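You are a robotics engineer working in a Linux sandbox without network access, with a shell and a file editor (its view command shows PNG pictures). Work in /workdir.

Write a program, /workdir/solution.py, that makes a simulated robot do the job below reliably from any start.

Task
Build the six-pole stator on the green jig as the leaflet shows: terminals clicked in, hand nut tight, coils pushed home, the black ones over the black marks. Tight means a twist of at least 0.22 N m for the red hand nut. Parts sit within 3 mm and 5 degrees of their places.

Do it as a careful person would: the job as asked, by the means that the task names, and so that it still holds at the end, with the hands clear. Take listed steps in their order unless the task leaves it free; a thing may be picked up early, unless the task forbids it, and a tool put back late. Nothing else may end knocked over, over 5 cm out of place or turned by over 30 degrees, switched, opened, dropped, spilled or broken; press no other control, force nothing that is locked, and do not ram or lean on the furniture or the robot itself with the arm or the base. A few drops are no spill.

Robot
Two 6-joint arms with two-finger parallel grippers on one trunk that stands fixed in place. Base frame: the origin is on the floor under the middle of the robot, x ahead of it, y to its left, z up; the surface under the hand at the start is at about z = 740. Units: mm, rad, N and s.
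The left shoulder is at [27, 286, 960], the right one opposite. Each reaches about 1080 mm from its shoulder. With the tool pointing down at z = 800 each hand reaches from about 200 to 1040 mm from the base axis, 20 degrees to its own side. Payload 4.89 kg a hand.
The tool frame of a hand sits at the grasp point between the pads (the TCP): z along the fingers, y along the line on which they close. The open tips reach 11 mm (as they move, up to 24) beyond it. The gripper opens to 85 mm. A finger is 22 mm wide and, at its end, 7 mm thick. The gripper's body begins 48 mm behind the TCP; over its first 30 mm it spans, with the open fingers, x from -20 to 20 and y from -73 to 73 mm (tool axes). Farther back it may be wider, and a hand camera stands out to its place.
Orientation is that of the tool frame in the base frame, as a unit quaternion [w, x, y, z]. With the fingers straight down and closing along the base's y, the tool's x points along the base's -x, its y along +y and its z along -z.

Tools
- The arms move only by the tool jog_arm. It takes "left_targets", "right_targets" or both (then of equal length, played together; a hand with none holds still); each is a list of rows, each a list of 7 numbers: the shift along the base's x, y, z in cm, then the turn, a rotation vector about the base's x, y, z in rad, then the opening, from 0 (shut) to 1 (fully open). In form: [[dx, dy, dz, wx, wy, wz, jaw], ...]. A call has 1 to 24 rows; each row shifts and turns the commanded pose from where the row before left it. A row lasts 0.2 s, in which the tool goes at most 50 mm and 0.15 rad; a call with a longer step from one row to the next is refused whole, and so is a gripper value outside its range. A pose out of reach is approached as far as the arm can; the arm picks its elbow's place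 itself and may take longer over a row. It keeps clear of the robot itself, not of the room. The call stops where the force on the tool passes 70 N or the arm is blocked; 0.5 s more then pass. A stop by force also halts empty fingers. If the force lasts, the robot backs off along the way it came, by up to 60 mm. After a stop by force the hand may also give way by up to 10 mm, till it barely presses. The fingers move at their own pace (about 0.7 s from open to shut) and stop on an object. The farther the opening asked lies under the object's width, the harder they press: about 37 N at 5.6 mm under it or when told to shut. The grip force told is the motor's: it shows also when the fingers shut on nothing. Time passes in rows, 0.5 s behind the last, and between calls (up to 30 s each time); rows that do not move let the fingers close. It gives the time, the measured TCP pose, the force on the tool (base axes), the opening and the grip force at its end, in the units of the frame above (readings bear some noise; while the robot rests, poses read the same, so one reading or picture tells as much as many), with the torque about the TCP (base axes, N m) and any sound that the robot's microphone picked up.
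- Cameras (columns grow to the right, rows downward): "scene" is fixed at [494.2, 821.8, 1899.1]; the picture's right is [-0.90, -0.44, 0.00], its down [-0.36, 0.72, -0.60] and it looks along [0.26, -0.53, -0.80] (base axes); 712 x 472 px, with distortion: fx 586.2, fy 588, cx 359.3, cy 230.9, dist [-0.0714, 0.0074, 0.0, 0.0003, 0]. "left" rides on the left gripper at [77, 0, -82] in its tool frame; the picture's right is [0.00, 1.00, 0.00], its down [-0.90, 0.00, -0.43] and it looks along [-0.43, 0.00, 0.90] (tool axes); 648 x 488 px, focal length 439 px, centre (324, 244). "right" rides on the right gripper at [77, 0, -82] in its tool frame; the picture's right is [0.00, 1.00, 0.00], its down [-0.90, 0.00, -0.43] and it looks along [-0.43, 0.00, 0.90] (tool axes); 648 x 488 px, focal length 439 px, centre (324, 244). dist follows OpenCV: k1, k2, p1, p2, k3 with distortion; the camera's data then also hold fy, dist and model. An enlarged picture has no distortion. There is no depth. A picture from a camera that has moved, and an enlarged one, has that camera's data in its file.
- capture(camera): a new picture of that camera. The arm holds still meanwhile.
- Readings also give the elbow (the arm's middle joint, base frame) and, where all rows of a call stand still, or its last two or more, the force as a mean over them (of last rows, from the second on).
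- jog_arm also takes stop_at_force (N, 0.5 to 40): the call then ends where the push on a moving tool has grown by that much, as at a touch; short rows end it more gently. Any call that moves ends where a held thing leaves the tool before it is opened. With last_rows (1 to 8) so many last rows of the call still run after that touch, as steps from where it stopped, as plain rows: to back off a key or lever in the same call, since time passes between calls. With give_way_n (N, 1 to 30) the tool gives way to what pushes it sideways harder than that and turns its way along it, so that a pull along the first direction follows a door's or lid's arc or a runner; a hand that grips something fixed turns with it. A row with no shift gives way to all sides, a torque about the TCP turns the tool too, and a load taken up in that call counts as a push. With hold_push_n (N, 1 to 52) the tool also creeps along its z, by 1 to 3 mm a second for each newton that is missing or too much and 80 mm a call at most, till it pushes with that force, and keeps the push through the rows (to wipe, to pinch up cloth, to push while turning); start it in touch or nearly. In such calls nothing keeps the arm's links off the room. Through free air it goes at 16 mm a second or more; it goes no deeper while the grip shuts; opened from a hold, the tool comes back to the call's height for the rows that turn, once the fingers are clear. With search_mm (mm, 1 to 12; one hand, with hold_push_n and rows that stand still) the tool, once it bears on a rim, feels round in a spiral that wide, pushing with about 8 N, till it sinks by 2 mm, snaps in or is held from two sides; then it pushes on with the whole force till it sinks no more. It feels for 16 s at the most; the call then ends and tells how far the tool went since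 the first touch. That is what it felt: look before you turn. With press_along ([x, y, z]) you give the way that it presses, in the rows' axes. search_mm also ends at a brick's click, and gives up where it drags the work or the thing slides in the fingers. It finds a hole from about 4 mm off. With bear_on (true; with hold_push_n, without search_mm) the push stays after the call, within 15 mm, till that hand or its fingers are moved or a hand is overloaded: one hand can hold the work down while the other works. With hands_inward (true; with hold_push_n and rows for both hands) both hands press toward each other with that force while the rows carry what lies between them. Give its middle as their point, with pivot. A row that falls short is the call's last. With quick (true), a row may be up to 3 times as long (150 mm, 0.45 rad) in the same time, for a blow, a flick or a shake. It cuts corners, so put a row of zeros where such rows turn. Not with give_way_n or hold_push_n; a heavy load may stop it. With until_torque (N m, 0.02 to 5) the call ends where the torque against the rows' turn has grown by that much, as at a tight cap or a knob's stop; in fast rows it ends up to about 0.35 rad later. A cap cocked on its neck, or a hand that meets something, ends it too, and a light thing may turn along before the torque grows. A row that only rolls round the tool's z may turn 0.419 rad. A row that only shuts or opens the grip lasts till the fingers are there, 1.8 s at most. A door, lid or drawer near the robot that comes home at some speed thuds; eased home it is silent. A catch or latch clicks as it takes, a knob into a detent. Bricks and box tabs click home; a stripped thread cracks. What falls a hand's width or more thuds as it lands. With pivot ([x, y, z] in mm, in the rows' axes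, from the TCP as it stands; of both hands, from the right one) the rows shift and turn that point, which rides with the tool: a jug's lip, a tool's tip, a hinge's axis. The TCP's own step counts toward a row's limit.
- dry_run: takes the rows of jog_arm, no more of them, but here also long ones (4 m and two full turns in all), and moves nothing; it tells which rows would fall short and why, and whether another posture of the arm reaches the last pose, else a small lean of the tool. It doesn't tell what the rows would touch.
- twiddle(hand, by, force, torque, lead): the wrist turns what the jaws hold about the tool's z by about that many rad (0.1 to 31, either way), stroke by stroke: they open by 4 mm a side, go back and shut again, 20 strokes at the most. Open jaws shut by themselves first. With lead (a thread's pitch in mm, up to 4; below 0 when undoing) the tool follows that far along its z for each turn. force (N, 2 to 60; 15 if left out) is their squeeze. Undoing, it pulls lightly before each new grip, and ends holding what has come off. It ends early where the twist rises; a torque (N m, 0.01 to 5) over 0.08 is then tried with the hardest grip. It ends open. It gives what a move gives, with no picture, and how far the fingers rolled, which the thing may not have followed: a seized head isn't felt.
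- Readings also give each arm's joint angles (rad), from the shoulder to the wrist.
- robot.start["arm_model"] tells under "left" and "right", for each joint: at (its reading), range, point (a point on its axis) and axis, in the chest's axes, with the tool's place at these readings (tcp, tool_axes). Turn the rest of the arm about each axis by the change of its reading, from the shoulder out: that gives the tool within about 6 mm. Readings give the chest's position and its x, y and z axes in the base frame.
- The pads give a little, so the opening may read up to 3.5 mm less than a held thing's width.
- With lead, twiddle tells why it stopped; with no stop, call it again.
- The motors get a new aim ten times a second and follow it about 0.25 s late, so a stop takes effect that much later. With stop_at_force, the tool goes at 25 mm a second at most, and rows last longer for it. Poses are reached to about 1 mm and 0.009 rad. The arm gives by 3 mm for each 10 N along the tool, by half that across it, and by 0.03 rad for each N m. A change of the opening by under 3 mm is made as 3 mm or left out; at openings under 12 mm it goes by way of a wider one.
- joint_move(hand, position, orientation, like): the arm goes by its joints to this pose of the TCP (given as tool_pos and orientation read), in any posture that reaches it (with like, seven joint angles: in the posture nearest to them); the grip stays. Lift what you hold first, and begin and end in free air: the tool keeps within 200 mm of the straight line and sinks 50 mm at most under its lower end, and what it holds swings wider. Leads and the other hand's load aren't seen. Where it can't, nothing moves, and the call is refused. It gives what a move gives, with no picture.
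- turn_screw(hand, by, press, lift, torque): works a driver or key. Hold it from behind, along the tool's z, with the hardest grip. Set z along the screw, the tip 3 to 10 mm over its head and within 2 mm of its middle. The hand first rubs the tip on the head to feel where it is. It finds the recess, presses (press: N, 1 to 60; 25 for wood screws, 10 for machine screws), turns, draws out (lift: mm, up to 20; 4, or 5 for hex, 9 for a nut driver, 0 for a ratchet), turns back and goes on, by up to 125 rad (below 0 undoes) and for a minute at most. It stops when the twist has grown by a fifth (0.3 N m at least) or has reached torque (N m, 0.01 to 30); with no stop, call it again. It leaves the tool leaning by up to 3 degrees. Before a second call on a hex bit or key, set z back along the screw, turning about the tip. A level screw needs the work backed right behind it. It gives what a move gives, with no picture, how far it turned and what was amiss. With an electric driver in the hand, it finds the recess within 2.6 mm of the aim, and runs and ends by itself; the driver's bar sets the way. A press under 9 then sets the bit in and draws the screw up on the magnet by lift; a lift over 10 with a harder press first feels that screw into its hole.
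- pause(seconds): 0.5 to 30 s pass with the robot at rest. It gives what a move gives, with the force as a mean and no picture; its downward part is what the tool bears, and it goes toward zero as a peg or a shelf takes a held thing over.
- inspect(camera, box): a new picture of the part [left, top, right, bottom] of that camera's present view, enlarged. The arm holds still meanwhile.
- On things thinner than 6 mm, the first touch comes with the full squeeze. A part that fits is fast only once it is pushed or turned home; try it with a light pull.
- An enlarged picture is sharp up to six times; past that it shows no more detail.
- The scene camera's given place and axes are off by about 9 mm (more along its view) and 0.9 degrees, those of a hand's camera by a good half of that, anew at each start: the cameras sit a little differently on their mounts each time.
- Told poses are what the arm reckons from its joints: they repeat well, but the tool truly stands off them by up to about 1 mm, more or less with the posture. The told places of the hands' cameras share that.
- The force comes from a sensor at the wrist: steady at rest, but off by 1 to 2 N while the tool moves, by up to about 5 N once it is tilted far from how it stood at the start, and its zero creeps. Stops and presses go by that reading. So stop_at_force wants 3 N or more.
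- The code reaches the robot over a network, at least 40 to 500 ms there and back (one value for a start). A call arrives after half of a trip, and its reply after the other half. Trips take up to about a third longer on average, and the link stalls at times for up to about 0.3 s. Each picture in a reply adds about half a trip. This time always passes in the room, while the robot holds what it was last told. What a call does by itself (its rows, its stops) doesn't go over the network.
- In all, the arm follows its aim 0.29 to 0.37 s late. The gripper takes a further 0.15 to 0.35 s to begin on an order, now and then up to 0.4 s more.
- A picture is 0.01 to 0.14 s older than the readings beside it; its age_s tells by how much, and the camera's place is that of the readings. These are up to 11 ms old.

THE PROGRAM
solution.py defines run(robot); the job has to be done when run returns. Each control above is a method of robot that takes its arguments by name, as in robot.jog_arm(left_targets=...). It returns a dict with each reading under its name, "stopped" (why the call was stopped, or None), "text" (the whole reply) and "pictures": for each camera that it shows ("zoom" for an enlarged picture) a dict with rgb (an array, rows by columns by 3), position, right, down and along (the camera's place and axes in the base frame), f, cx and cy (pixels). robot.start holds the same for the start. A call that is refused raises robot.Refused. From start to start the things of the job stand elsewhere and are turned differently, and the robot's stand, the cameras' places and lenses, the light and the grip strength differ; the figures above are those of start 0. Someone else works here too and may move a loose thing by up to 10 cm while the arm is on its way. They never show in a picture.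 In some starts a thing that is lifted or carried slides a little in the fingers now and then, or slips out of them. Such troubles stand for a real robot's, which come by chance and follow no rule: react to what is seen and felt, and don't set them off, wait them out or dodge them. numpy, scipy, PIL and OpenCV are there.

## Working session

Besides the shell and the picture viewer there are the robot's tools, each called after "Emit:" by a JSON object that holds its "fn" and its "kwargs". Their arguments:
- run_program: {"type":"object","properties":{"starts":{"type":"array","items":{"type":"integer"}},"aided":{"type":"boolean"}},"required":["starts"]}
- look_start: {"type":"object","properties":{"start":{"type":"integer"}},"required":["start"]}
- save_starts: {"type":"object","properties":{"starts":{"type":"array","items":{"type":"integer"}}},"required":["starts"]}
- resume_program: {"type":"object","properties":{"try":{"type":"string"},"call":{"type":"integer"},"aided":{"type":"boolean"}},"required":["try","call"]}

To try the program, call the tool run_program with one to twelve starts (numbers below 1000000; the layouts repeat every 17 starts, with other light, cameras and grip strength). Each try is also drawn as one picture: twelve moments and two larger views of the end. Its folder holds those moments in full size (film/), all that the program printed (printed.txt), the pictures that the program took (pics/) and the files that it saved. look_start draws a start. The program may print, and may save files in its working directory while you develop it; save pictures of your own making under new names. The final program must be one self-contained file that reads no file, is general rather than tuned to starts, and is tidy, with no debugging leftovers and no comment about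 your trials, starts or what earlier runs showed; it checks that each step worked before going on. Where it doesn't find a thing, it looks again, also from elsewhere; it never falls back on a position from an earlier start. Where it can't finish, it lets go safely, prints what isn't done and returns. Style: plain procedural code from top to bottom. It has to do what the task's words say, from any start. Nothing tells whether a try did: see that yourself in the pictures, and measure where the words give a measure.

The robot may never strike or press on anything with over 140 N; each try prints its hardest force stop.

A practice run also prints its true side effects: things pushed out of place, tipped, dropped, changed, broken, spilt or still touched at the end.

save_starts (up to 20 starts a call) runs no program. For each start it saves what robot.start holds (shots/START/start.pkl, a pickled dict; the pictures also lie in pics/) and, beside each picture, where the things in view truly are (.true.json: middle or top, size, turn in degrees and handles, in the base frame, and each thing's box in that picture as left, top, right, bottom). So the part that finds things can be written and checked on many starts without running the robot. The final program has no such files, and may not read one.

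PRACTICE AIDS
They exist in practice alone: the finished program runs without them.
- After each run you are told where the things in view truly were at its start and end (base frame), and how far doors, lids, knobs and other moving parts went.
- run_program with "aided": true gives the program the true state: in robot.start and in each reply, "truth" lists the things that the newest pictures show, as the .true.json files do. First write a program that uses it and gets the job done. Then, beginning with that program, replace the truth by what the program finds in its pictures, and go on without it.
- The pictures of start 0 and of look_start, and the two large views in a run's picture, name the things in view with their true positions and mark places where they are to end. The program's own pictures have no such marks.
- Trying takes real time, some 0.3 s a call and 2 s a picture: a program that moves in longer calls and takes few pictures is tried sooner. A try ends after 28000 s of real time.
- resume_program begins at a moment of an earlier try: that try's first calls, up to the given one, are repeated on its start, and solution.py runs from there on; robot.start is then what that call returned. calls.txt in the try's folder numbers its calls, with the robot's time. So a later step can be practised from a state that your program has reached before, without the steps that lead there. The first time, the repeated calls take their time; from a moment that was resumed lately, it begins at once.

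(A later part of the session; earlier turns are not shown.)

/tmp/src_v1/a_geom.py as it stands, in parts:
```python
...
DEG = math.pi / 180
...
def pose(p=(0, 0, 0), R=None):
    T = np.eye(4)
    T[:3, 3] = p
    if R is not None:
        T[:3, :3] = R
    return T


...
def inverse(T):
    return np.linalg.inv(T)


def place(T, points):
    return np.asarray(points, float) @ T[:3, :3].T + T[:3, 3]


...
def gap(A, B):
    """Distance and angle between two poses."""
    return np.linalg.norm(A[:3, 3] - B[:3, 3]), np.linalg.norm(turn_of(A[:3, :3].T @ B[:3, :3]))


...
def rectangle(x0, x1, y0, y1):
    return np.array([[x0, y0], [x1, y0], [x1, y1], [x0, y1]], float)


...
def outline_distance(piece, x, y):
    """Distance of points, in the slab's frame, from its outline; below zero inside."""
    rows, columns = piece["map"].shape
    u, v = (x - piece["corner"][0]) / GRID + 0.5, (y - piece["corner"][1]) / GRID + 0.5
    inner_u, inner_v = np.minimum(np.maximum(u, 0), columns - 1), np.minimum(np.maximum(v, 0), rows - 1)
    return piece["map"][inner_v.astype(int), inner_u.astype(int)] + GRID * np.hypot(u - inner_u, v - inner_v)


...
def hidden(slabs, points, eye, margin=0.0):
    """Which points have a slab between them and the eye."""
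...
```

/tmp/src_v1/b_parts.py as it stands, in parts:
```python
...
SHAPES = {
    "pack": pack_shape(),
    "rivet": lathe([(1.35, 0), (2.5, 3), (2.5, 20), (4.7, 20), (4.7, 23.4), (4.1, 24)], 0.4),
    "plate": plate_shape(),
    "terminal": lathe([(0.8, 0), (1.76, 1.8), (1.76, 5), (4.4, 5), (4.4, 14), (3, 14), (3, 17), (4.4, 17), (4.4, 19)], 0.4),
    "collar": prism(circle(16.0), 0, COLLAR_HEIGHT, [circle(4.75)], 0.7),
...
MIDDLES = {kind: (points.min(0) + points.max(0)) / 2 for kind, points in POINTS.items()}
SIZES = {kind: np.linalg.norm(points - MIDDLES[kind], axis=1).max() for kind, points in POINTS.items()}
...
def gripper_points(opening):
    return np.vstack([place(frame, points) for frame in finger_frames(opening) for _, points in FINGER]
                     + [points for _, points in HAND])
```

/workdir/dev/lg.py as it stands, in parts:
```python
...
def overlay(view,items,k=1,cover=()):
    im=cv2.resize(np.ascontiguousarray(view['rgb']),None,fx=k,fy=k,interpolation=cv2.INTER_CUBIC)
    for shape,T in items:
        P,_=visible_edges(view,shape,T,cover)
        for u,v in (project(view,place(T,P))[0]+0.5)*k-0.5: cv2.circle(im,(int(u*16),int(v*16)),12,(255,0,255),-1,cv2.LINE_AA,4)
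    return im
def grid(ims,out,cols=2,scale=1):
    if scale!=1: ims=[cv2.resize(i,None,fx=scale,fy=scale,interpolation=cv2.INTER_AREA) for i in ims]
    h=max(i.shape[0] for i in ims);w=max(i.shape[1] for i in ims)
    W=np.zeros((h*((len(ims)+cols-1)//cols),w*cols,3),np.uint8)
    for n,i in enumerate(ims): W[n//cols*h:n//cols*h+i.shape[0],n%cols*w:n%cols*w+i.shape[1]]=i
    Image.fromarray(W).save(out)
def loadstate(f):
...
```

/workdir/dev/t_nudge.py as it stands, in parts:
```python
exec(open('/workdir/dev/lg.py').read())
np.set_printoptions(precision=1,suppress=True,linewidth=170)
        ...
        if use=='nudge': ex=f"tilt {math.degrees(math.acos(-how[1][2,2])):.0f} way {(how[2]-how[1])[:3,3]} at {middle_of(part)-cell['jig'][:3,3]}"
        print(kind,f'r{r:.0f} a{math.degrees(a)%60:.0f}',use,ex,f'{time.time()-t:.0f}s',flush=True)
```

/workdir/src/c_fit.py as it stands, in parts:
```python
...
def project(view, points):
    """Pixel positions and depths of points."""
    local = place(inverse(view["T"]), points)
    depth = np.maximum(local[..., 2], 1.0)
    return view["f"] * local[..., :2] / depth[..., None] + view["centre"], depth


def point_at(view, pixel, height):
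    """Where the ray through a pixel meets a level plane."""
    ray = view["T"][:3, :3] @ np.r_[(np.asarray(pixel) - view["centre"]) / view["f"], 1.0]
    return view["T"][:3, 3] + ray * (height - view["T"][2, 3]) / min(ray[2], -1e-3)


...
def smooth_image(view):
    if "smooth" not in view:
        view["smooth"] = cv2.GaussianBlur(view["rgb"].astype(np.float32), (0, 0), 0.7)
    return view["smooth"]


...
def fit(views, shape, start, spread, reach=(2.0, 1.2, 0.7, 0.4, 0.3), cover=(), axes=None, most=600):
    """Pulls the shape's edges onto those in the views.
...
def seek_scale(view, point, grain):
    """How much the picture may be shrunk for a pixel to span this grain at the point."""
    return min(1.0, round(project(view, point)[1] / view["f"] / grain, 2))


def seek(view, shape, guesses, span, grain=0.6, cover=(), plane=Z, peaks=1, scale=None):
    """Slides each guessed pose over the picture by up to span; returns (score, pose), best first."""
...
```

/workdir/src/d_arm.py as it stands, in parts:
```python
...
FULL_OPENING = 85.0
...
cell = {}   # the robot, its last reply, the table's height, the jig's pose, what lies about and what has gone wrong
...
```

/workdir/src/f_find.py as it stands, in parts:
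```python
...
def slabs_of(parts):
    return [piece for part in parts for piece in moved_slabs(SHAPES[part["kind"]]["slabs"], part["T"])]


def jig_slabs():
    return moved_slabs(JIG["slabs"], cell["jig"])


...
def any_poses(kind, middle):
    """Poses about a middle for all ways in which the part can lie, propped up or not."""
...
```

View /tmp/a.png

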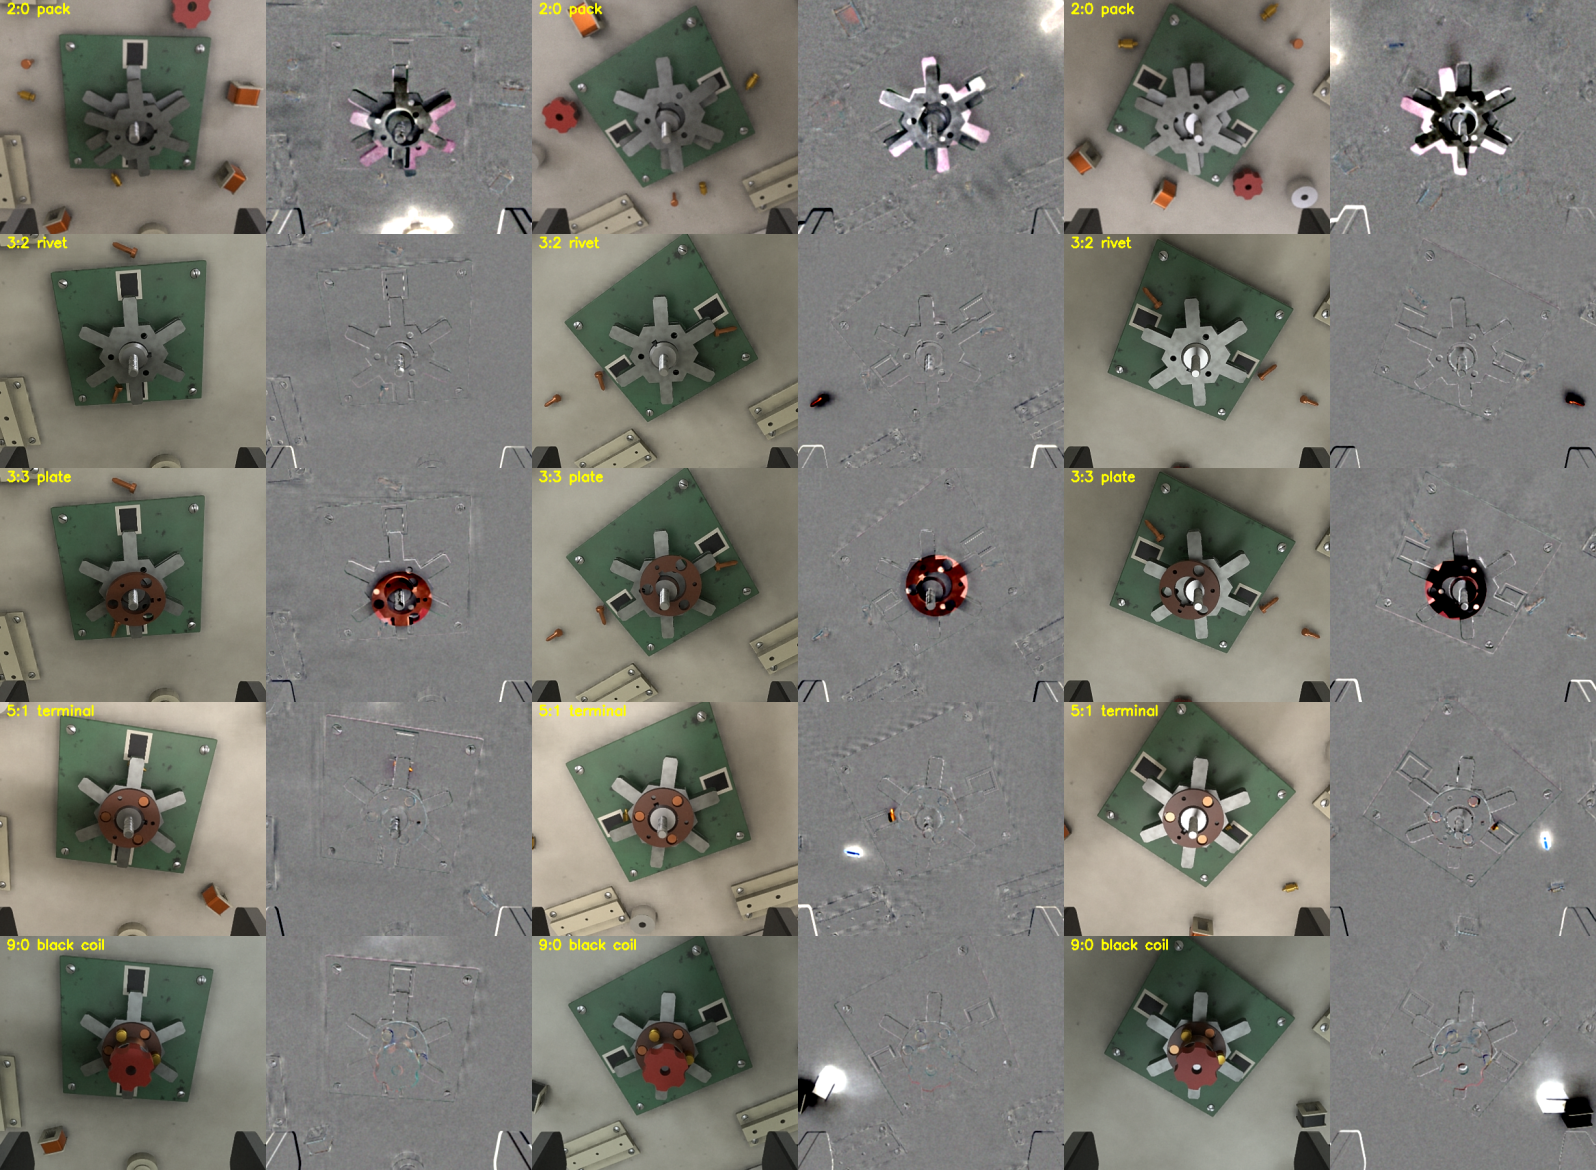

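```bash
cd /workdir && cat > /tmp/new1.py <<'E'
import scipy.ndimage as ndi

def body_points(slabs, spacing):
    """Points on a grid that fill the slabs."""
    found = []
    for piece in slabs:
        axes = [np.linspace(a, b, 2 * max(1, round((b - a) / spacing)) + 1)[1::2] for a, b in zip(piece["low"], piece["high"])]
        points = np.stack(np.meshgrid(*axes), -1).reshape(-1, 3)
        found.append(place(inverse(piece["back"]), points[outline_distance(piece, points[:, 0], points[:, 1]) < 0]))
    return np.vstack(found)


def change_map(view, earlier):
    """For each pixel, from -1 to 1, how surely it shows something else than in the earlier view; shadows count little."""
    size = view["rgb"].shape[1::-1]
    here = np.float32(rectangle(0.2, 0.8, 0.2, 0.8) * size)
    there = np.float32(project(earlier, [point_at(view, pixel, cell["table"] + 25) for pixel in here])[0])
    new = np.log(smooth_image(view) + 10)
    old = np.log(cv2.warpPerspective(smooth_image(earlier), cv2.getPerspectiveTransform(there, here), size,
                                     borderMode=cv2.BORDER_REPLICATE) + 10)
    old += np.median(new[::5, ::5] - old[::5, ::5], axis=(0, 1))
    change = new - np.clip(new, cv2.erode(old, None), cv2.dilate(old, None))
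    light = change.mean(2)
    return np.clip(np.ptp(change, axis=2) / 0.07 + np.maximum(light / 0.12, -light / 0.25) - 1, -1, 1)


def coarse_view(view, change, solid, grain):
    """The change map shrunk to this grain, with a blank rim, and the depth of the solid points behind each pixel."""
    scale = seek_scale(view, cell["jig"][:3, 3], grain)
    small = cv2.copyMakeBorder(cv2.resize(change, None, fx=scale, fy=scale, interpolation=cv2.INTER_AREA), *[1] * 4, cv2.BORDER_CONSTANT)
    coarse = dict(T=view["T"], f=view["f"] * scale, centre=(view["centre"] + 0.5) * scale + 1, change=small,
                  depth=np.full(small.size, 1e4))
    np.minimum.at(coarse["depth"], *cells_of(coarse, solid))
    coarse["depth"][cells_of(coarse, np.vstack([place(view["tool"], gripper_points(FULL_OPENING)) + d for d in np.random.uniform(-2,2,(6,3))]))[0]] = 0
    return coarse


def cells_of(coarse, points):
    pixels, depth = project(coarse, points)
    rows, columns = coarse["change"].shape
    return np.clip(pixels[..., 1], 0, rows - 1).astype(int) * columns + np.clip(pixels[..., 0], 0, columns - 1).astype(int), depth


def shown_cells(coarse, points):
    """The pixel that shows each point; the blank first one for those that are hidden."""
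    cells, depth = cells_of(coarse, points)
    return cells * ((depth < coarse["depth"][cells] + 0.5) & (points[..., 2] > cell["table"] - 1))


def changed_places(coarse_views):
    """The middles of the places about the jig that all views agree have changed, the largest first."""
    step = 3.0
    steps = np.arange(-150, 150, step)
    points = np.stack(np.meshgrid(steps, steps, np.arange(2, 110, step)), -1) + np.r_[cell["jig"][:2, 3], cell["table"]]
    votes = np.array([coarse["change"].flat[shown_cells(coarse, points)] for coarse in coarse_views])
    weight = np.maximum(votes.sum(0) - 1, 0) ** 2 * (votes.min(0) > -0.5) + 1e-3 * np.maximum(votes.min(0)+0.01>0,0)*(votes.max(0)>0.9)
    labels, count = ndi.label(weight > 0.01, np.ones((3, 3, 3)))
    places = [(weight[labels == k].sum(), np.average(points[labels == k], 0, weight[labels == k]))
              for k in np.argsort(-ndi.sum_labels(weight, labels, range(count + 1)))[:4] if k]
    return places


def outline_scores(coarse_views, body, turns, middles):
    """For each pose, how much changed area less unchanged area the body covers in the views."""
    points = (body @ turns.transpose(0, 2, 1) + middles[:, None]).astype(np.float32)
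    total = 0
    for coarse in coarse_views:
        cells = np.sort(shown_cells(coarse, points), axis=1)
        total = total + (coarse["change"].flat[cells] * (np.diff(cells, prepend=0) > 0)).sum(1)
    return total


def poses_by_outline(coarse_views, kind, body, middle):
    """Poses near a middle at which the part best covers what has changed, best first."""
    chance = np.random.default_rng(0)
    turns = np.array([T[:3, :3] for T in any_poses(kind, middle)])
    turns = turns[np.argsort(-outline_scores(coarse_views, body, turns, np.tile(middle, (len(turns), 1))))[:24]]
    middles = np.tile(middle, (len(turns), 1))
    for spread in np.geomspace(1, 0.12, 10):
        scores = []
        for k in range(len(turns)):
            steps = chance.normal(size=(24, 6)) * spread * np.linspace(0, 1, 24)[:, None]
            R = Rotation.from_rotvec(steps[:, :3] * 4 / SIZES[kind]).as_matrix() @ turns[k]
            p = middles[k] + steps[:, 3:] * (2 + SIZES[kind] / 8) * (1, 1, 1.5)
            score = outline_scores(coarse_views, body, R, p)
            turns[k], middles[k] = R[score.argmax()], p[score.argmax()]
            scores.append(score.max())
    return [(scores[k], pose(middles[k] - turns[k] @ MIDDLES[kind], turns[k])) for k in np.argsort(scores)[::-1]]
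E
cat > /tmp/d2.py <<'E'
exec(open('/workdir/dev/lg.py').read())
exec(open('/tmp/new1.py').read())
np.set_printoptions(precision=1,suppress=True,linewidth=170)
ims=[]
for a in sys.argv[2:]:
    s,n=a.split(':')
    st=loadstate(f'/workdir/runs/014_start{s}/stray/d{n}.pkl'); kind=st['kind']; V=st['views']; t=time.time()
    slabs=SHAPES[kind]['slabs']; spacing=(len(body_points(slabs,1.0))/600)**(1/3)
    body=body_points(slabs,spacing)-MIDDLES[kind]
    cover=jig_slabs()+slabs_of(cell['built']); solid=body_points(cover,0.85*spacing)
    ch=[change_map(v,b) for v,b in zip(V,st['before'])]
    C=[coarse_view(v,c,solid,1.3*spacing) for v,c in zip(V,ch)]
    places=changed_places(C); J=cell['jig'][:3,3]
    print(a,kind,len(body),f'{time.time()-t:.0f}s',[(round(w),(p-J).round().tolist()) for w,p in places])
    fits=[]
    for w,p in places[:2]:
        res=poses_by_outline(C,kind,body,p)
        for sc,T in res[:8]:
            P,share=fit(V,SHAPES[kind],T,(3,3,3,.15,.15,.15),(2.5,1.8,1.2,0.8,0.6),cover,most=300)
            sc2=outline_scores(C,body,P[None,:3,:3],place(P,MIDDLES[kind])[None])[0]
            fits.append((share,sc,sc2,P,gap(P,T)))
    fits.sort(key=lambda f:-f[0]*max(f[2],1)**.5)
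    for share,sc,sc2,P,g in fits[:2]: print(f'      share {share:.2f} outline {sc:.0f}->{sc2:.0f} moved {g[0]:.1f} {g[1]/DEG:.0f}',place(P,MIDDLES[kind])-J,np.round(P[2,:3],2).tolist(),f'{time.time()-t:.0f}s')
    for v,c in zip(V,ch):
        im=overlay(v,[(SHAPES[kind],f[3]) for f in fits[:1]],2,cover)
        u,w=(project(v,place(fits[0][3],MIDDLES[kind]) if fits else J)[0]*2).astype(int); r=int(SIZES[kind]*4+40)
        im=cv2.resize(cv2.copyMakeBorder(im,600,600,600,600,0)[w+600-r:w+600+r,u+600-r:u+600+r],(176,176),interpolation=cv2.INTER_AREA)
        if v is V[0]: cv2.putText(im,f"{a} {fits[0][0] if fits else 0:.2f}",(2,14),0,.5,(255,255,0),1)
        ims.append(im)
grid(ims,sys.argv[1],9,1)
E
L=$(ls runs/014_start*/stray/d*.pkl | sed -E 's/.*start([0-9]+).stray.d([0-9]).pkl/\1:\2/'); A=$(echo $L | cut -d' ' -f1-18); B=$(echo $L | cut -d' ' -f19-)
export OMP_NUM_THREADS=1; (python3 /tmp/d2.py /tmp/a.png $A > /tmp/o1.txt 2>&1 &) ; python3 /tmp/d2.py /tmp/b.png $B > /tmp/o2.txt 2>&1; while pgrep -f d2.py >/dev/null; do sleep 2; done; cat /tmp/o1.txt /tmp/o2.txt | awk '/^ /{n++; if(n>1) next; print; next}{n=0; print}'
```

```text
0:0 pack 373 0s [(507, [-136.0, 1.0, 9.0]), (21, [-145.0, 39.0, -10.0]), (0, [-150.0, -11.0, 30.0])]
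      share 0.36 outline 108->107 moved 1.3 1 [-173.8    5.   -20.1] [0.44, -0.07, 0.9] 3s
1:0 pack 373 0s [(20885, [-47.0, -65.0, -6.0]), (8253, [-18.0, 137.0, 11.0]), (6, [-81.0, -48.0, 26.0]), (6, [-45.0, -59.0, 64.0])]
      share 0.46 outline 460->453 moved 1.1 4 [-43.8 -75.  -20. ] [0.07, 0.06, 1.0] 3s
1:1 pack 373 0s [(16339, [27.0, 116.0, -11.0]), (9, [45.0, 78.0, 21.0]), (4, [49.0, 121.0, 63.0]), (1, [48.0, 126.0, 67.0])]
      share 0.87 outline 507->515 moved 6.0 9 [ 33.  129.7 -37.3] [-0.01, -0.0, 1.0] 3s
11:0 copper coil 656 1s [(3612, [37.0, -50.0, -7.0]), (905, [-122.0, -0.0, -21.0]), (0, [15.0, -39.0, 13.0])]
      share 0.42 outline 170->170 moved 0.4 4 [ 37.4 -49.8 -15.1] [0.94, -0.33, 0.1] 5s
11:1 copper coil 656 0s [(4059, [42.0, 59.0, -9.0]), (0, [30.0, 45.0, 37.0])]
      share 0.38 outline 189->188 moved 0.3 2 [ 41.   59.8 -15.4] [-0.44, 0.64, 0.63] 5s
11:2 copper coil 656 0s [(1266, [-127.0, -33.0, -20.0]), (593, [75.0, 137.0, -17.0])]
      share 0.54 outline 114->110 moved 1.2 1 [-133.5  -31.6  -25.5] [0.97, 0.14, 0.18] 4s
11:3 copper coil 656 0s [(2602, [-49.0, 2.0, -3.0]), (922, [38.0, -118.0, -20.0]), (0, [30.0, -93.0, 22.0])]
      share 0.44 outline 134->131 moved 1.5 3 [-49.4   3.2  -6.6] [-0.21, -0.94, 0.29] 4s
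2:0 pack 373 0s [(9537, [-23.0, 138.0, 9.0]), (1212, [29.0, 26.0, 12.0]), (695, [-15.0, 33.0, 16.0]), (127, [1.0, -33.0, 28.0])]
      share 0.17 outline 508->495 moved 1.0 1 [-20.8 168.   -5.9] [-0.11, 0.76, 0.65] 3s
3:0 rivet 631 1s [(469, [0.0, -86.0, -31.0]), (429, [108.0, -19.0, -26.0]), (0, [99.0, -18.0, 1.0])]
      share 0.91 outline 238->231 moved 0.1 5 [  1.7 -90.3 -36. ] [0.53, -0.84, 0.13] 3s
3:1 rivet 631 0s [(398, [24.0, 56.0, -20.0]), (0, [24.0, 51.0, 10.0])]
      share 0.83 outline 238->231 moved 1.6 8 [ 24.4  59.8 -24.9] [0.24, 0.96, 0.15] 3s
3:2 rivet 631 0s [(53, [-10.0, -145.0, -31.0]), (1, [103.0, 91.0, 63.0]), (0, [108.0, 93.0, 52.0])]
      share 0.57 outline 108->107 moved 2.2 7 [  -8.5 -151.   -35.1] [0.28, 0.96, -0.08] 3s
3:3 plate 518 0s [(4284, [-1.0, 7.0, 28.0]), (2, [24.0, 36.0, -13.0]), (1, [-21.0, 33.0, 1.0])]
      share 0.87 outline 464->464 moved 1.6 5 [-1.7  7.7 20.8] [-0.05, -0.14, 0.99] 4s
5:0 plate 518 0s [(3197, [1.0, -0.0, 24.0])]
      share 0.86 outline 469->458 moved 0.6 6 [-0.   0.2 16.6] [0.01, 0.0, 1.0] 2s
5:1 terminal 612 0s [(147, [24.0, -100.0, -31.0]), (0, [-9.0, -39.0, -8.0]), (0, [-9.0, -39.0, -17.0])]
      share 0.76 outline 25->20 moved 2.2 5 [ -5.4 -39.2 -24.6] [-0.25, -0.08, 0.97] 4s
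5:2 terminal 612 0s [(294, [19.0, 3.0, 24.0]), (45, [-13.0, -147.0, -22.0]), (0, [18.0, 0.0, 46.0])]
      share 0.77 outline 222->210 moved 1.0 5 [18.4  2.3 24.2] [-0.15, 0.99, 0.02] 3s
5:3 terminal 612 0s [(344, [-92.0, 30.0, -32.0])]
      share 0.83 outline 189->181 moved 0.7 8 [-92.9  29.  -36.4] [0.68, -0.73, 0.02] 2s
6:0 terminal 612 0s [(547, [104.0, 4.0, -30.0]), (268, [-27.0, -20.0, 26.0]), (0, [-24.0, -12.0, 43.0])]
      share 0.59 outline 184->176 moved 0.7 2 [-27.3 -19.4  26.5] [-0.33, -0.37, -0.87] 3s
6:1 terminal 612 0s [(610, [86.0, -89.0, -30.0]), (367, [-20.0, 55.0, -19.0]), (0, [-3.0, -129.0, 61.0])]
      share 0.79 outline 180->165 moved 1.1 16 [-19.9  53.  -24.5] [-0.18, -0.98, 0.08] 4s
6:2 terminal 612 1s [(412, [-29.0, -53.0, -19.0])]
      share 0.70 outline 195->193 moved 2.3 4 [-30.  -53.3 -23.4] [-0.66, 0.75, 0.01] 2s
6:3 collar 616 0s [(692, [24.0, -105.0, -20.0]), (371, [-28.0, -52.0, -19.0]), (249, [-106.0, -81.0, -31.0]), (9, [18.0, -129.0, -22.0])]
      share 0.25 outline 45->37 moved 1.3 1 [-27.6 -50.8 -42.2] [-0.58, 0.81, -0.08] 3s
6:4 nut 604 0s [(2378, [45.0, -107.0, -17.0]), (203, [-27.0, -19.0, 24.0]), (1, [-33.0, -18.0, -26.0])]
      share 0.41 outline 143->136 moved 0.5 3 [  47.  -108.7  -21.2] [0.16, 0.83, -0.54] 3s
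7:0 terminal 612 1s [(54, [22.0, -36.0, -18.0]), (28, [146.0, -86.0, -22.0]), (0, [-108.0, 39.0, 67.0])]
      share 0.77 outline 95->89 moved 3.4 9 [ 24.1 -32.8 -23.5] [-0.9, -0.44, 0.02] 4s
7:1 terminal 612 1s [(85, [1.0, -145.0, -25.0]), (46, [26.0, 31.0, -18.0]), (0, [21.0, 33.0, 5.0])]
      share 0.67 outline 104->92 moved 3.1 4 [ 26.5  29.3 -23.1] [0.85, 0.48, -0.21] 3s
7:2 terminal 612 0s [(161, [85.0, 128.0, -28.0]), (49, [-44.0, -15.0, -14.0]), (1, [-42.0, -24.0, -26.0])]
      share 0.53 outline 84->82 moved 2.0 1 [-42.3 -17.1 -26.2] [-0.99, -0.01, -0.14] 3s
7:3 collar 616 0s [(49, [24.0, 142.0, -7.0]), (1, [25.0, 134.0, -34.0]), (0, [16.0, 138.0, -34.0])]
      share 0.73 outline 53->52 moved 5.6 13 [ 28.8 149.6 -29.6] [0.05, -0.03, 1.0] 3s
7:4 nut 604 0s [(5456, [-23.0, 66.0, -11.0])]
      share 0.74 outline 215->210 moved 2.5 7 [-23.2  66.8 -16.7] [0.02, -0.02, -1.0] 2s
8:0 collar 616 0s [(3568, [121.0, -2.0, -13.0]), (0, [105.0, 0.0, 49.0])]
      share 0.32 outline 124->122 moved 2.0 3 [133.9 -12.3 -21.8] [0.68, 0.72, 0.15] 3s
8:1 nut 604 0s [(9129, [112.0, -69.0, -17.0]), (4288, [49.0, -0.0, -1.0]), (0, [112.0, -60.0, 39.0])]
      share 0.32 outline 174->167 moved 0.7 4 [50.4  0.5 -4.5] [0.69, 0.16, -0.71] 3s
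8:2 black coil 656 0s [(4459, [-43.0, -53.0, -10.0]), (164, [145.0, -75.0, 8.0])]
      share 0.65 outline 200->194 moved 0.5 6 [-45.  -54.9 -15.6] [-0.97, 0.01, 0.26] 4s
8:3 black coil 656 0s [(2550, [27.0, 44.0, -5.0]), (0, [9.0, 33.0, 25.0])]
      share 0.53 outline 130->125 moved 1.5 3 [ 26.7  42.6 -10.7] [-0.95, 0.08, 0.3] 4s
9:0 black coil 656 0s [(949, [-2.0, -123.0, -19.0])]
      share 0.09 outline 100->96 moved 0.9 3 [  -1.4 -125.8  -27.8] [0.33, 0.87, 0.35] 2s
9:1 black coil 656 0s [(1762, [1.0, 45.0, 33.0]), (1, [1.0, 56.0, -22.0]), (0, [10.0, 33.0, 7.0])]
      share 0.92 outline 145->144 moved 0.4 4 [ 0.  44.6 28.3] [-0.0, -0.0, 1.0] 4s
9:2 copper coil 656 0s [(2860, [31.0, -44.0, -5.0]), (939, [82.0, 135.0, -18.0])]
      share 0.42 outline 154->150 moved 1.2 5 [ 29.8 -43.1 -11.6] [-0.68, -0.27, 0.69] 3s
9:3 copper coil 656 0s [(3506, [39.0, 20.0, 31.0]), (1, [45.0, 15.0, -4.0])]
      share 0.45 outline 223->217 moved 0.7 6 [37.5 19.7 25.6] [-1.0, -0.05, -0.0] 5s
9:4 copper coil 656 0s [(3540, [-53.0, 49.0, -9.0])]
      share 0.43 outline 194->188 moved 1.2 7 [-53.4  47.6 -15.5] [0.86, -0.42, 0.27] 2s
9:5 copper coil 656 0s [(2469, [-23.0, -48.0, -5.0])]
      share 0.48 outline 144->139 moved 1.0 4 [-20.8 -47.2  -5.4] [-0.29, -0.34, 0.89] 3s
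```

```bash
cd /workdir && python3 - <<'E'
s=open('/tmp/new1.py').read()
a=s.index('def changed_places'); b=s.index('def outline_scores')
s=s[:a]+'''def changed_places(coarse_views, size):
    """Up to three places about the jig where the views agree that something of this size has come or gone."""
    steps = np.arange(-150, 150, 3.0)
    points = np.stack(np.meshgrid(steps, steps, np.arange(2, 100, 3.0)), -1) + np.r_[cell["jig"][:2, 3], cell["table"]]
    votes = np.array([coarse["change"].flat[shown_cells(coarse, points)] for coarse in coarse_views])
    weight = ndi.gaussian_filter(np.maximum(votes.sum(0), 0) ** 3 * (votes.min(0) > -0.5), size / 6, mode="constant")
    places = []
    while len(places) < 3 and weight.max() > 0.02:
        places.append(points.reshape(-1, 3)[weight.argmax()])
        weight[np.linalg.norm((points - places[-1]) * (1, 1, 0.5), axis=-1) < 1.2 * size + 10] = 0
    return places


'''+s[b:]
s=s.replace('''    turns = np.array([T[:3, :3] for T in any_poses(kind, middle)])
    turns = turns[np.argsort(-outline_scores(coarse_views, body, turns, np.tile(middle, (len(turns), 1))))[:24]]
    middles = np.tile(middle, (len(turns), 1))
''','''    turns = np.resize([T[:3, :3] for T in any_poses(kind, middle)], (int(200 * SIZES[kind]) // 500 * 500, 3, 3))
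    middles = middle + chance.normal(size=(len(turns), 3)) * (1 + SIZES[kind] / 8) * (1, 1, 2)
    scores = np.concatenate([outline_scores(coarse_views, body, turns[k:k + 500], middles[k:k + 500]) for k in range(0, len(turns), 500)])
    turns, middles = turns[np.argsort(-scores)[:24]], middles[np.argsort(-scores)[:24]]
''')
s+='''

def poses_by_edges(views, kind, middle, cover):
    guesses = any_poses(kind, middle)
    totals = {T[:3, :3].tobytes(): [0.0, T] for T in guesses}
    for view in views:
        for score, T in seek(view, SHAPES[kind], guesses, 3 + SIZES[kind] / 10, max(0.8,SIZES[kind] / 18), cover):
            totals[T[:3, :3].tobytes()][0] += score
    return sorted(totals.values(), key=lambda result: -result[0])
'''
open('/tmp/new1.py','w').write(s)
s=open('/tmp/d2.py').read()
s=s.replace("places=changed_places(C)","places=changed_places(C,SIZES[kind])").replace("[(round(w),(p-J).round().tolist()) for w,p in places]","[(p-J).round().tolist() for p in places]")
s=s.replace("for w,p in places[:2]:","for p in places:").replace("for sc,T in res[:8]:","for rank,(sc,T) in enumerate(res[:6]+poses_by_edges(V,kind,place(res[0][1],MIDDLES[kind]),cover)[:10]):")
s=s.replace("(2.5,1.8,1.2,0.8,0.6)","(3.5,2.5,1.8,1.2,0.8,0.6)").replace("fits.append((share,sc,sc2,P,gap(P,T)))","fits.append((share,res[0][0],sc2,P,(gap(P,T)[0],rank*DEG)))")
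s=s.replace("fits.sort(key=lambda f:-f[0]*max(f[2],1)**.5)","fits.sort(key=lambda f:-f[0]*max(f[2],1)/max(f[1],1)*max(f[1],1)**.15)")
open('/tmp/d2.py','w').write(s)
E
cat > /tmp/go.sh <<'E'
cd /workdir; L=$(ls runs/014_start*/stray/d*.pkl | sed -E 's/.*start([0-9]+).stray.d([0-9]).pkl/\1:\2/'); A=$(echo $L | cut -d' ' -f1-18); B=$(echo $L | cut -d' ' -f19-)
export OMP_NUM_THREADS=1; (python3 /tmp/d2.py /tmp/a.png $A > /tmp/o1.txt 2>&1 &) ; python3 /tmp/d2.py /tmp/b.png $B > /tmp/o2.txt 2>&1; while pgrep -f d2.py >/dev/null; do sleep 2; done; cat /tmp/o1.txt /tmp/o2.txt | awk '/^ /{n++; if(n>1) next; print; next}{n=0; printf "%s %s %s", $1,$2,$3}' | tr -s ' '
E
timeout 575 bash /tmp/go.sh
```

```text
0:0 pack 373 share 0.54 outline 192->196 moved 3.3 1 [-176.7 8.4 -25.2] [-0.01, -0.09, 1.0] 13s
1:0 pack 373 share 0.85 outline 475->445 moved 4.7 1 [-45.8 -76.5 -25.6] [0.19, 0.13, 0.97] 28s
1:1 pack 373 share 0.88 outline 523->512 moved 6.7 2 [ 33.1 129.7 -37.4] [-0.0, -0.0, 1.0] 27s
11:0 copper coil share 0.88 outline 169->146 moved 1.9 6 [ 36.7 -50.8 -13.6] [-0.04, -0.01, 1.0] 37s
11:1 copper coil share 0.88 outline 177->158 moved 2.3 7 [ 42.4 61.2 -14.1] [-0.01, 0.0, 1.0] 40s
11:2 copper coil share 0.57 outline 114->111 moved 2.5 2 [-133.7 -32.5 -27.2] [0.18, 0.97, 0.18] 26s
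11:3 copper coil share 0.60 outline 139->120 moved 3.8 6 [-48.1 2.1 -13.9] [0.01, -0.05, 1.0] 32s
2:0 pack 373 share 0.45 outline 144->134 moved 4.1 1 [-5.6 7.2 14.6] [-0.12, -0.06, 0.99] 28s
3:0 rivet 631 share 0.92 outline 208->229 moved 3.1 8 [ 1.7 -90.3 -36.1] [0.83, -0.54, 0.12] 12s
3:1 rivet 631 share 0.86 outline 241->236 moved 2.2 10 [ 24.4 59.9 -24.8] [0.42, 0.9, 0.14] 12s
3:2 rivet 631 share 0.94 outline 128->119 moved 0.8 0 [ -10.6 -156.8 -36.1] [0.08, -0.98, 0.16] 9s
3:3 plate 518 share 0.87 outline 431->463 moved 2.8 7 [-1.7 7.7 20.8] [-0.05, -0.14, 0.99] 31s
5:0 plate 518 share 0.86 outline 188->457 moved 1.6 14 [-0. 0.1 16.6] [0.01, 0.0, 1.0] 35s
5:1 terminal 612 share 0.76 outline 32->26 moved 1.7 9 [ -2.1 -40.1 -25.3] [-0.86, 0.1, 0.51] 10s
5:2 terminal 612 share 0.78 outline 225->212 moved 1.8 0 [18.4 2.3 24.3] [-0.76, 0.65, 0.02] 11s
5:3 terminal 612 share 0.83 outline 187->183 moved 3.5 7 [-92.9 29. -36.3] [0.53, -0.85, -0.03] 9s
6:0 terminal 612 share 0.79 outline 186->174 moved 4.1 6 [-28. -20. 23.1] [0.01, 0.0, 1.0] 10s
6:1 terminal 612 share 0.71 outline 185->174 moved 5.4 4 [-19.9 52.7 -23.4] [0.59, -0.8, 0.0] 11s
6:2 terminal 612 share 0.68 outline 200->192 moved 1.0 3 [-30. -53.3 -23.4] [-0.26, 0.96, 0.03] 11s
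6:3 collar 616 share 0.37 outline 45->36 moved 2.2 3 [-27.2 -52.7 -43.1] [-0.15, 0.98, 0.11] 10s
6:4 nut 604 share 0.84 outline 143->131 moved 4.7 11 [ 46.5 -118.8 -36.4] [-0.01, 0.0, 1.0] 24s
7:0 terminal 612 share 0.74 outline 99->94 moved 3.4 1 [ 24.2 -32.8 -23.5] [-0.8, -0.6, -0.03] 11s
7:1 terminal 612 share 0.81 outline 104->91 moved 2.8 3 [ 26.4 28.9 -23.9] [0.89, 0.45, -0.01] 10s
7:2 terminal 612 share 0.73 outline 90->79 moved 2.1 2 [-42.9 -18.9 -23. ] [-0.83, 0.54, 0.14] 10s
7:3 collar 616 share 0.91 outline 55->53 moved 2.4 8 [ 28.8 150.4 -30.6] [-0.0, -0.01, 1.0] 8s
7:4 nut 604 share 0.86 outline 215->209 moved 4.2 3 [-23.1 66.8 -23.8] [0.01, -0.01, 1.0] 25s
8:0 collar 616 share 0.89 outline 104->98 moved 7.5 0 [114.3 20.2 -30.4] [-0.01, 0.0, 1.0] 10s
8:1 nut 604 share 0.92 outline 175->160 moved 4.6 3 [ 45.6 -2.3 -14.2] [-0.59, -0.24, 0.77] 24s
8:2 black coil share 0.86 outline 198->184 moved 3.2 9 [-46.6 -56.1 -18. ] [-1.0, 0.03, 0.02] 36s
8:3 black coil share 0.88 outline 136->116 moved 4.5 14 [ 25.6 45.1 -13.3] [0.01, -0.13, 0.99] 42s
9:0 black coil share 0.52 outline 92->87 moved 2.0 4 [ -1.8 -166.2 -25.4] [0.13, 0.0, 0.99] 27s
9:1 black coil share 0.93 outline 146->144 moved 0.9 2 [ 0. 44.6 28.3] [-0.0, -0.0, 1.0] 32s
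9:2 copper coil share 0.86 outline 152->135 moved 1.6 6 [ 31.4 -41.8 -12.3] [-0.03, 1.0, 0.0] 29s
9:3 copper coil share 0.88 outline 224->209 moved 2.5 11 [38.8 20.1 28.2] [0.0, -0.01, 1.0] 38s
9:4 copper coil share 0.80 outline 183->149 moved 2.8 8 [-56.2 48. -15.3] [0.0, -1.0, -0.03] 35s
9:5 copper coil share 0.87 outline 140->137 moved 1.0 9 [-20.9 -47.3 -15.3] [0.13, -0.99, -0.01] 38s
```

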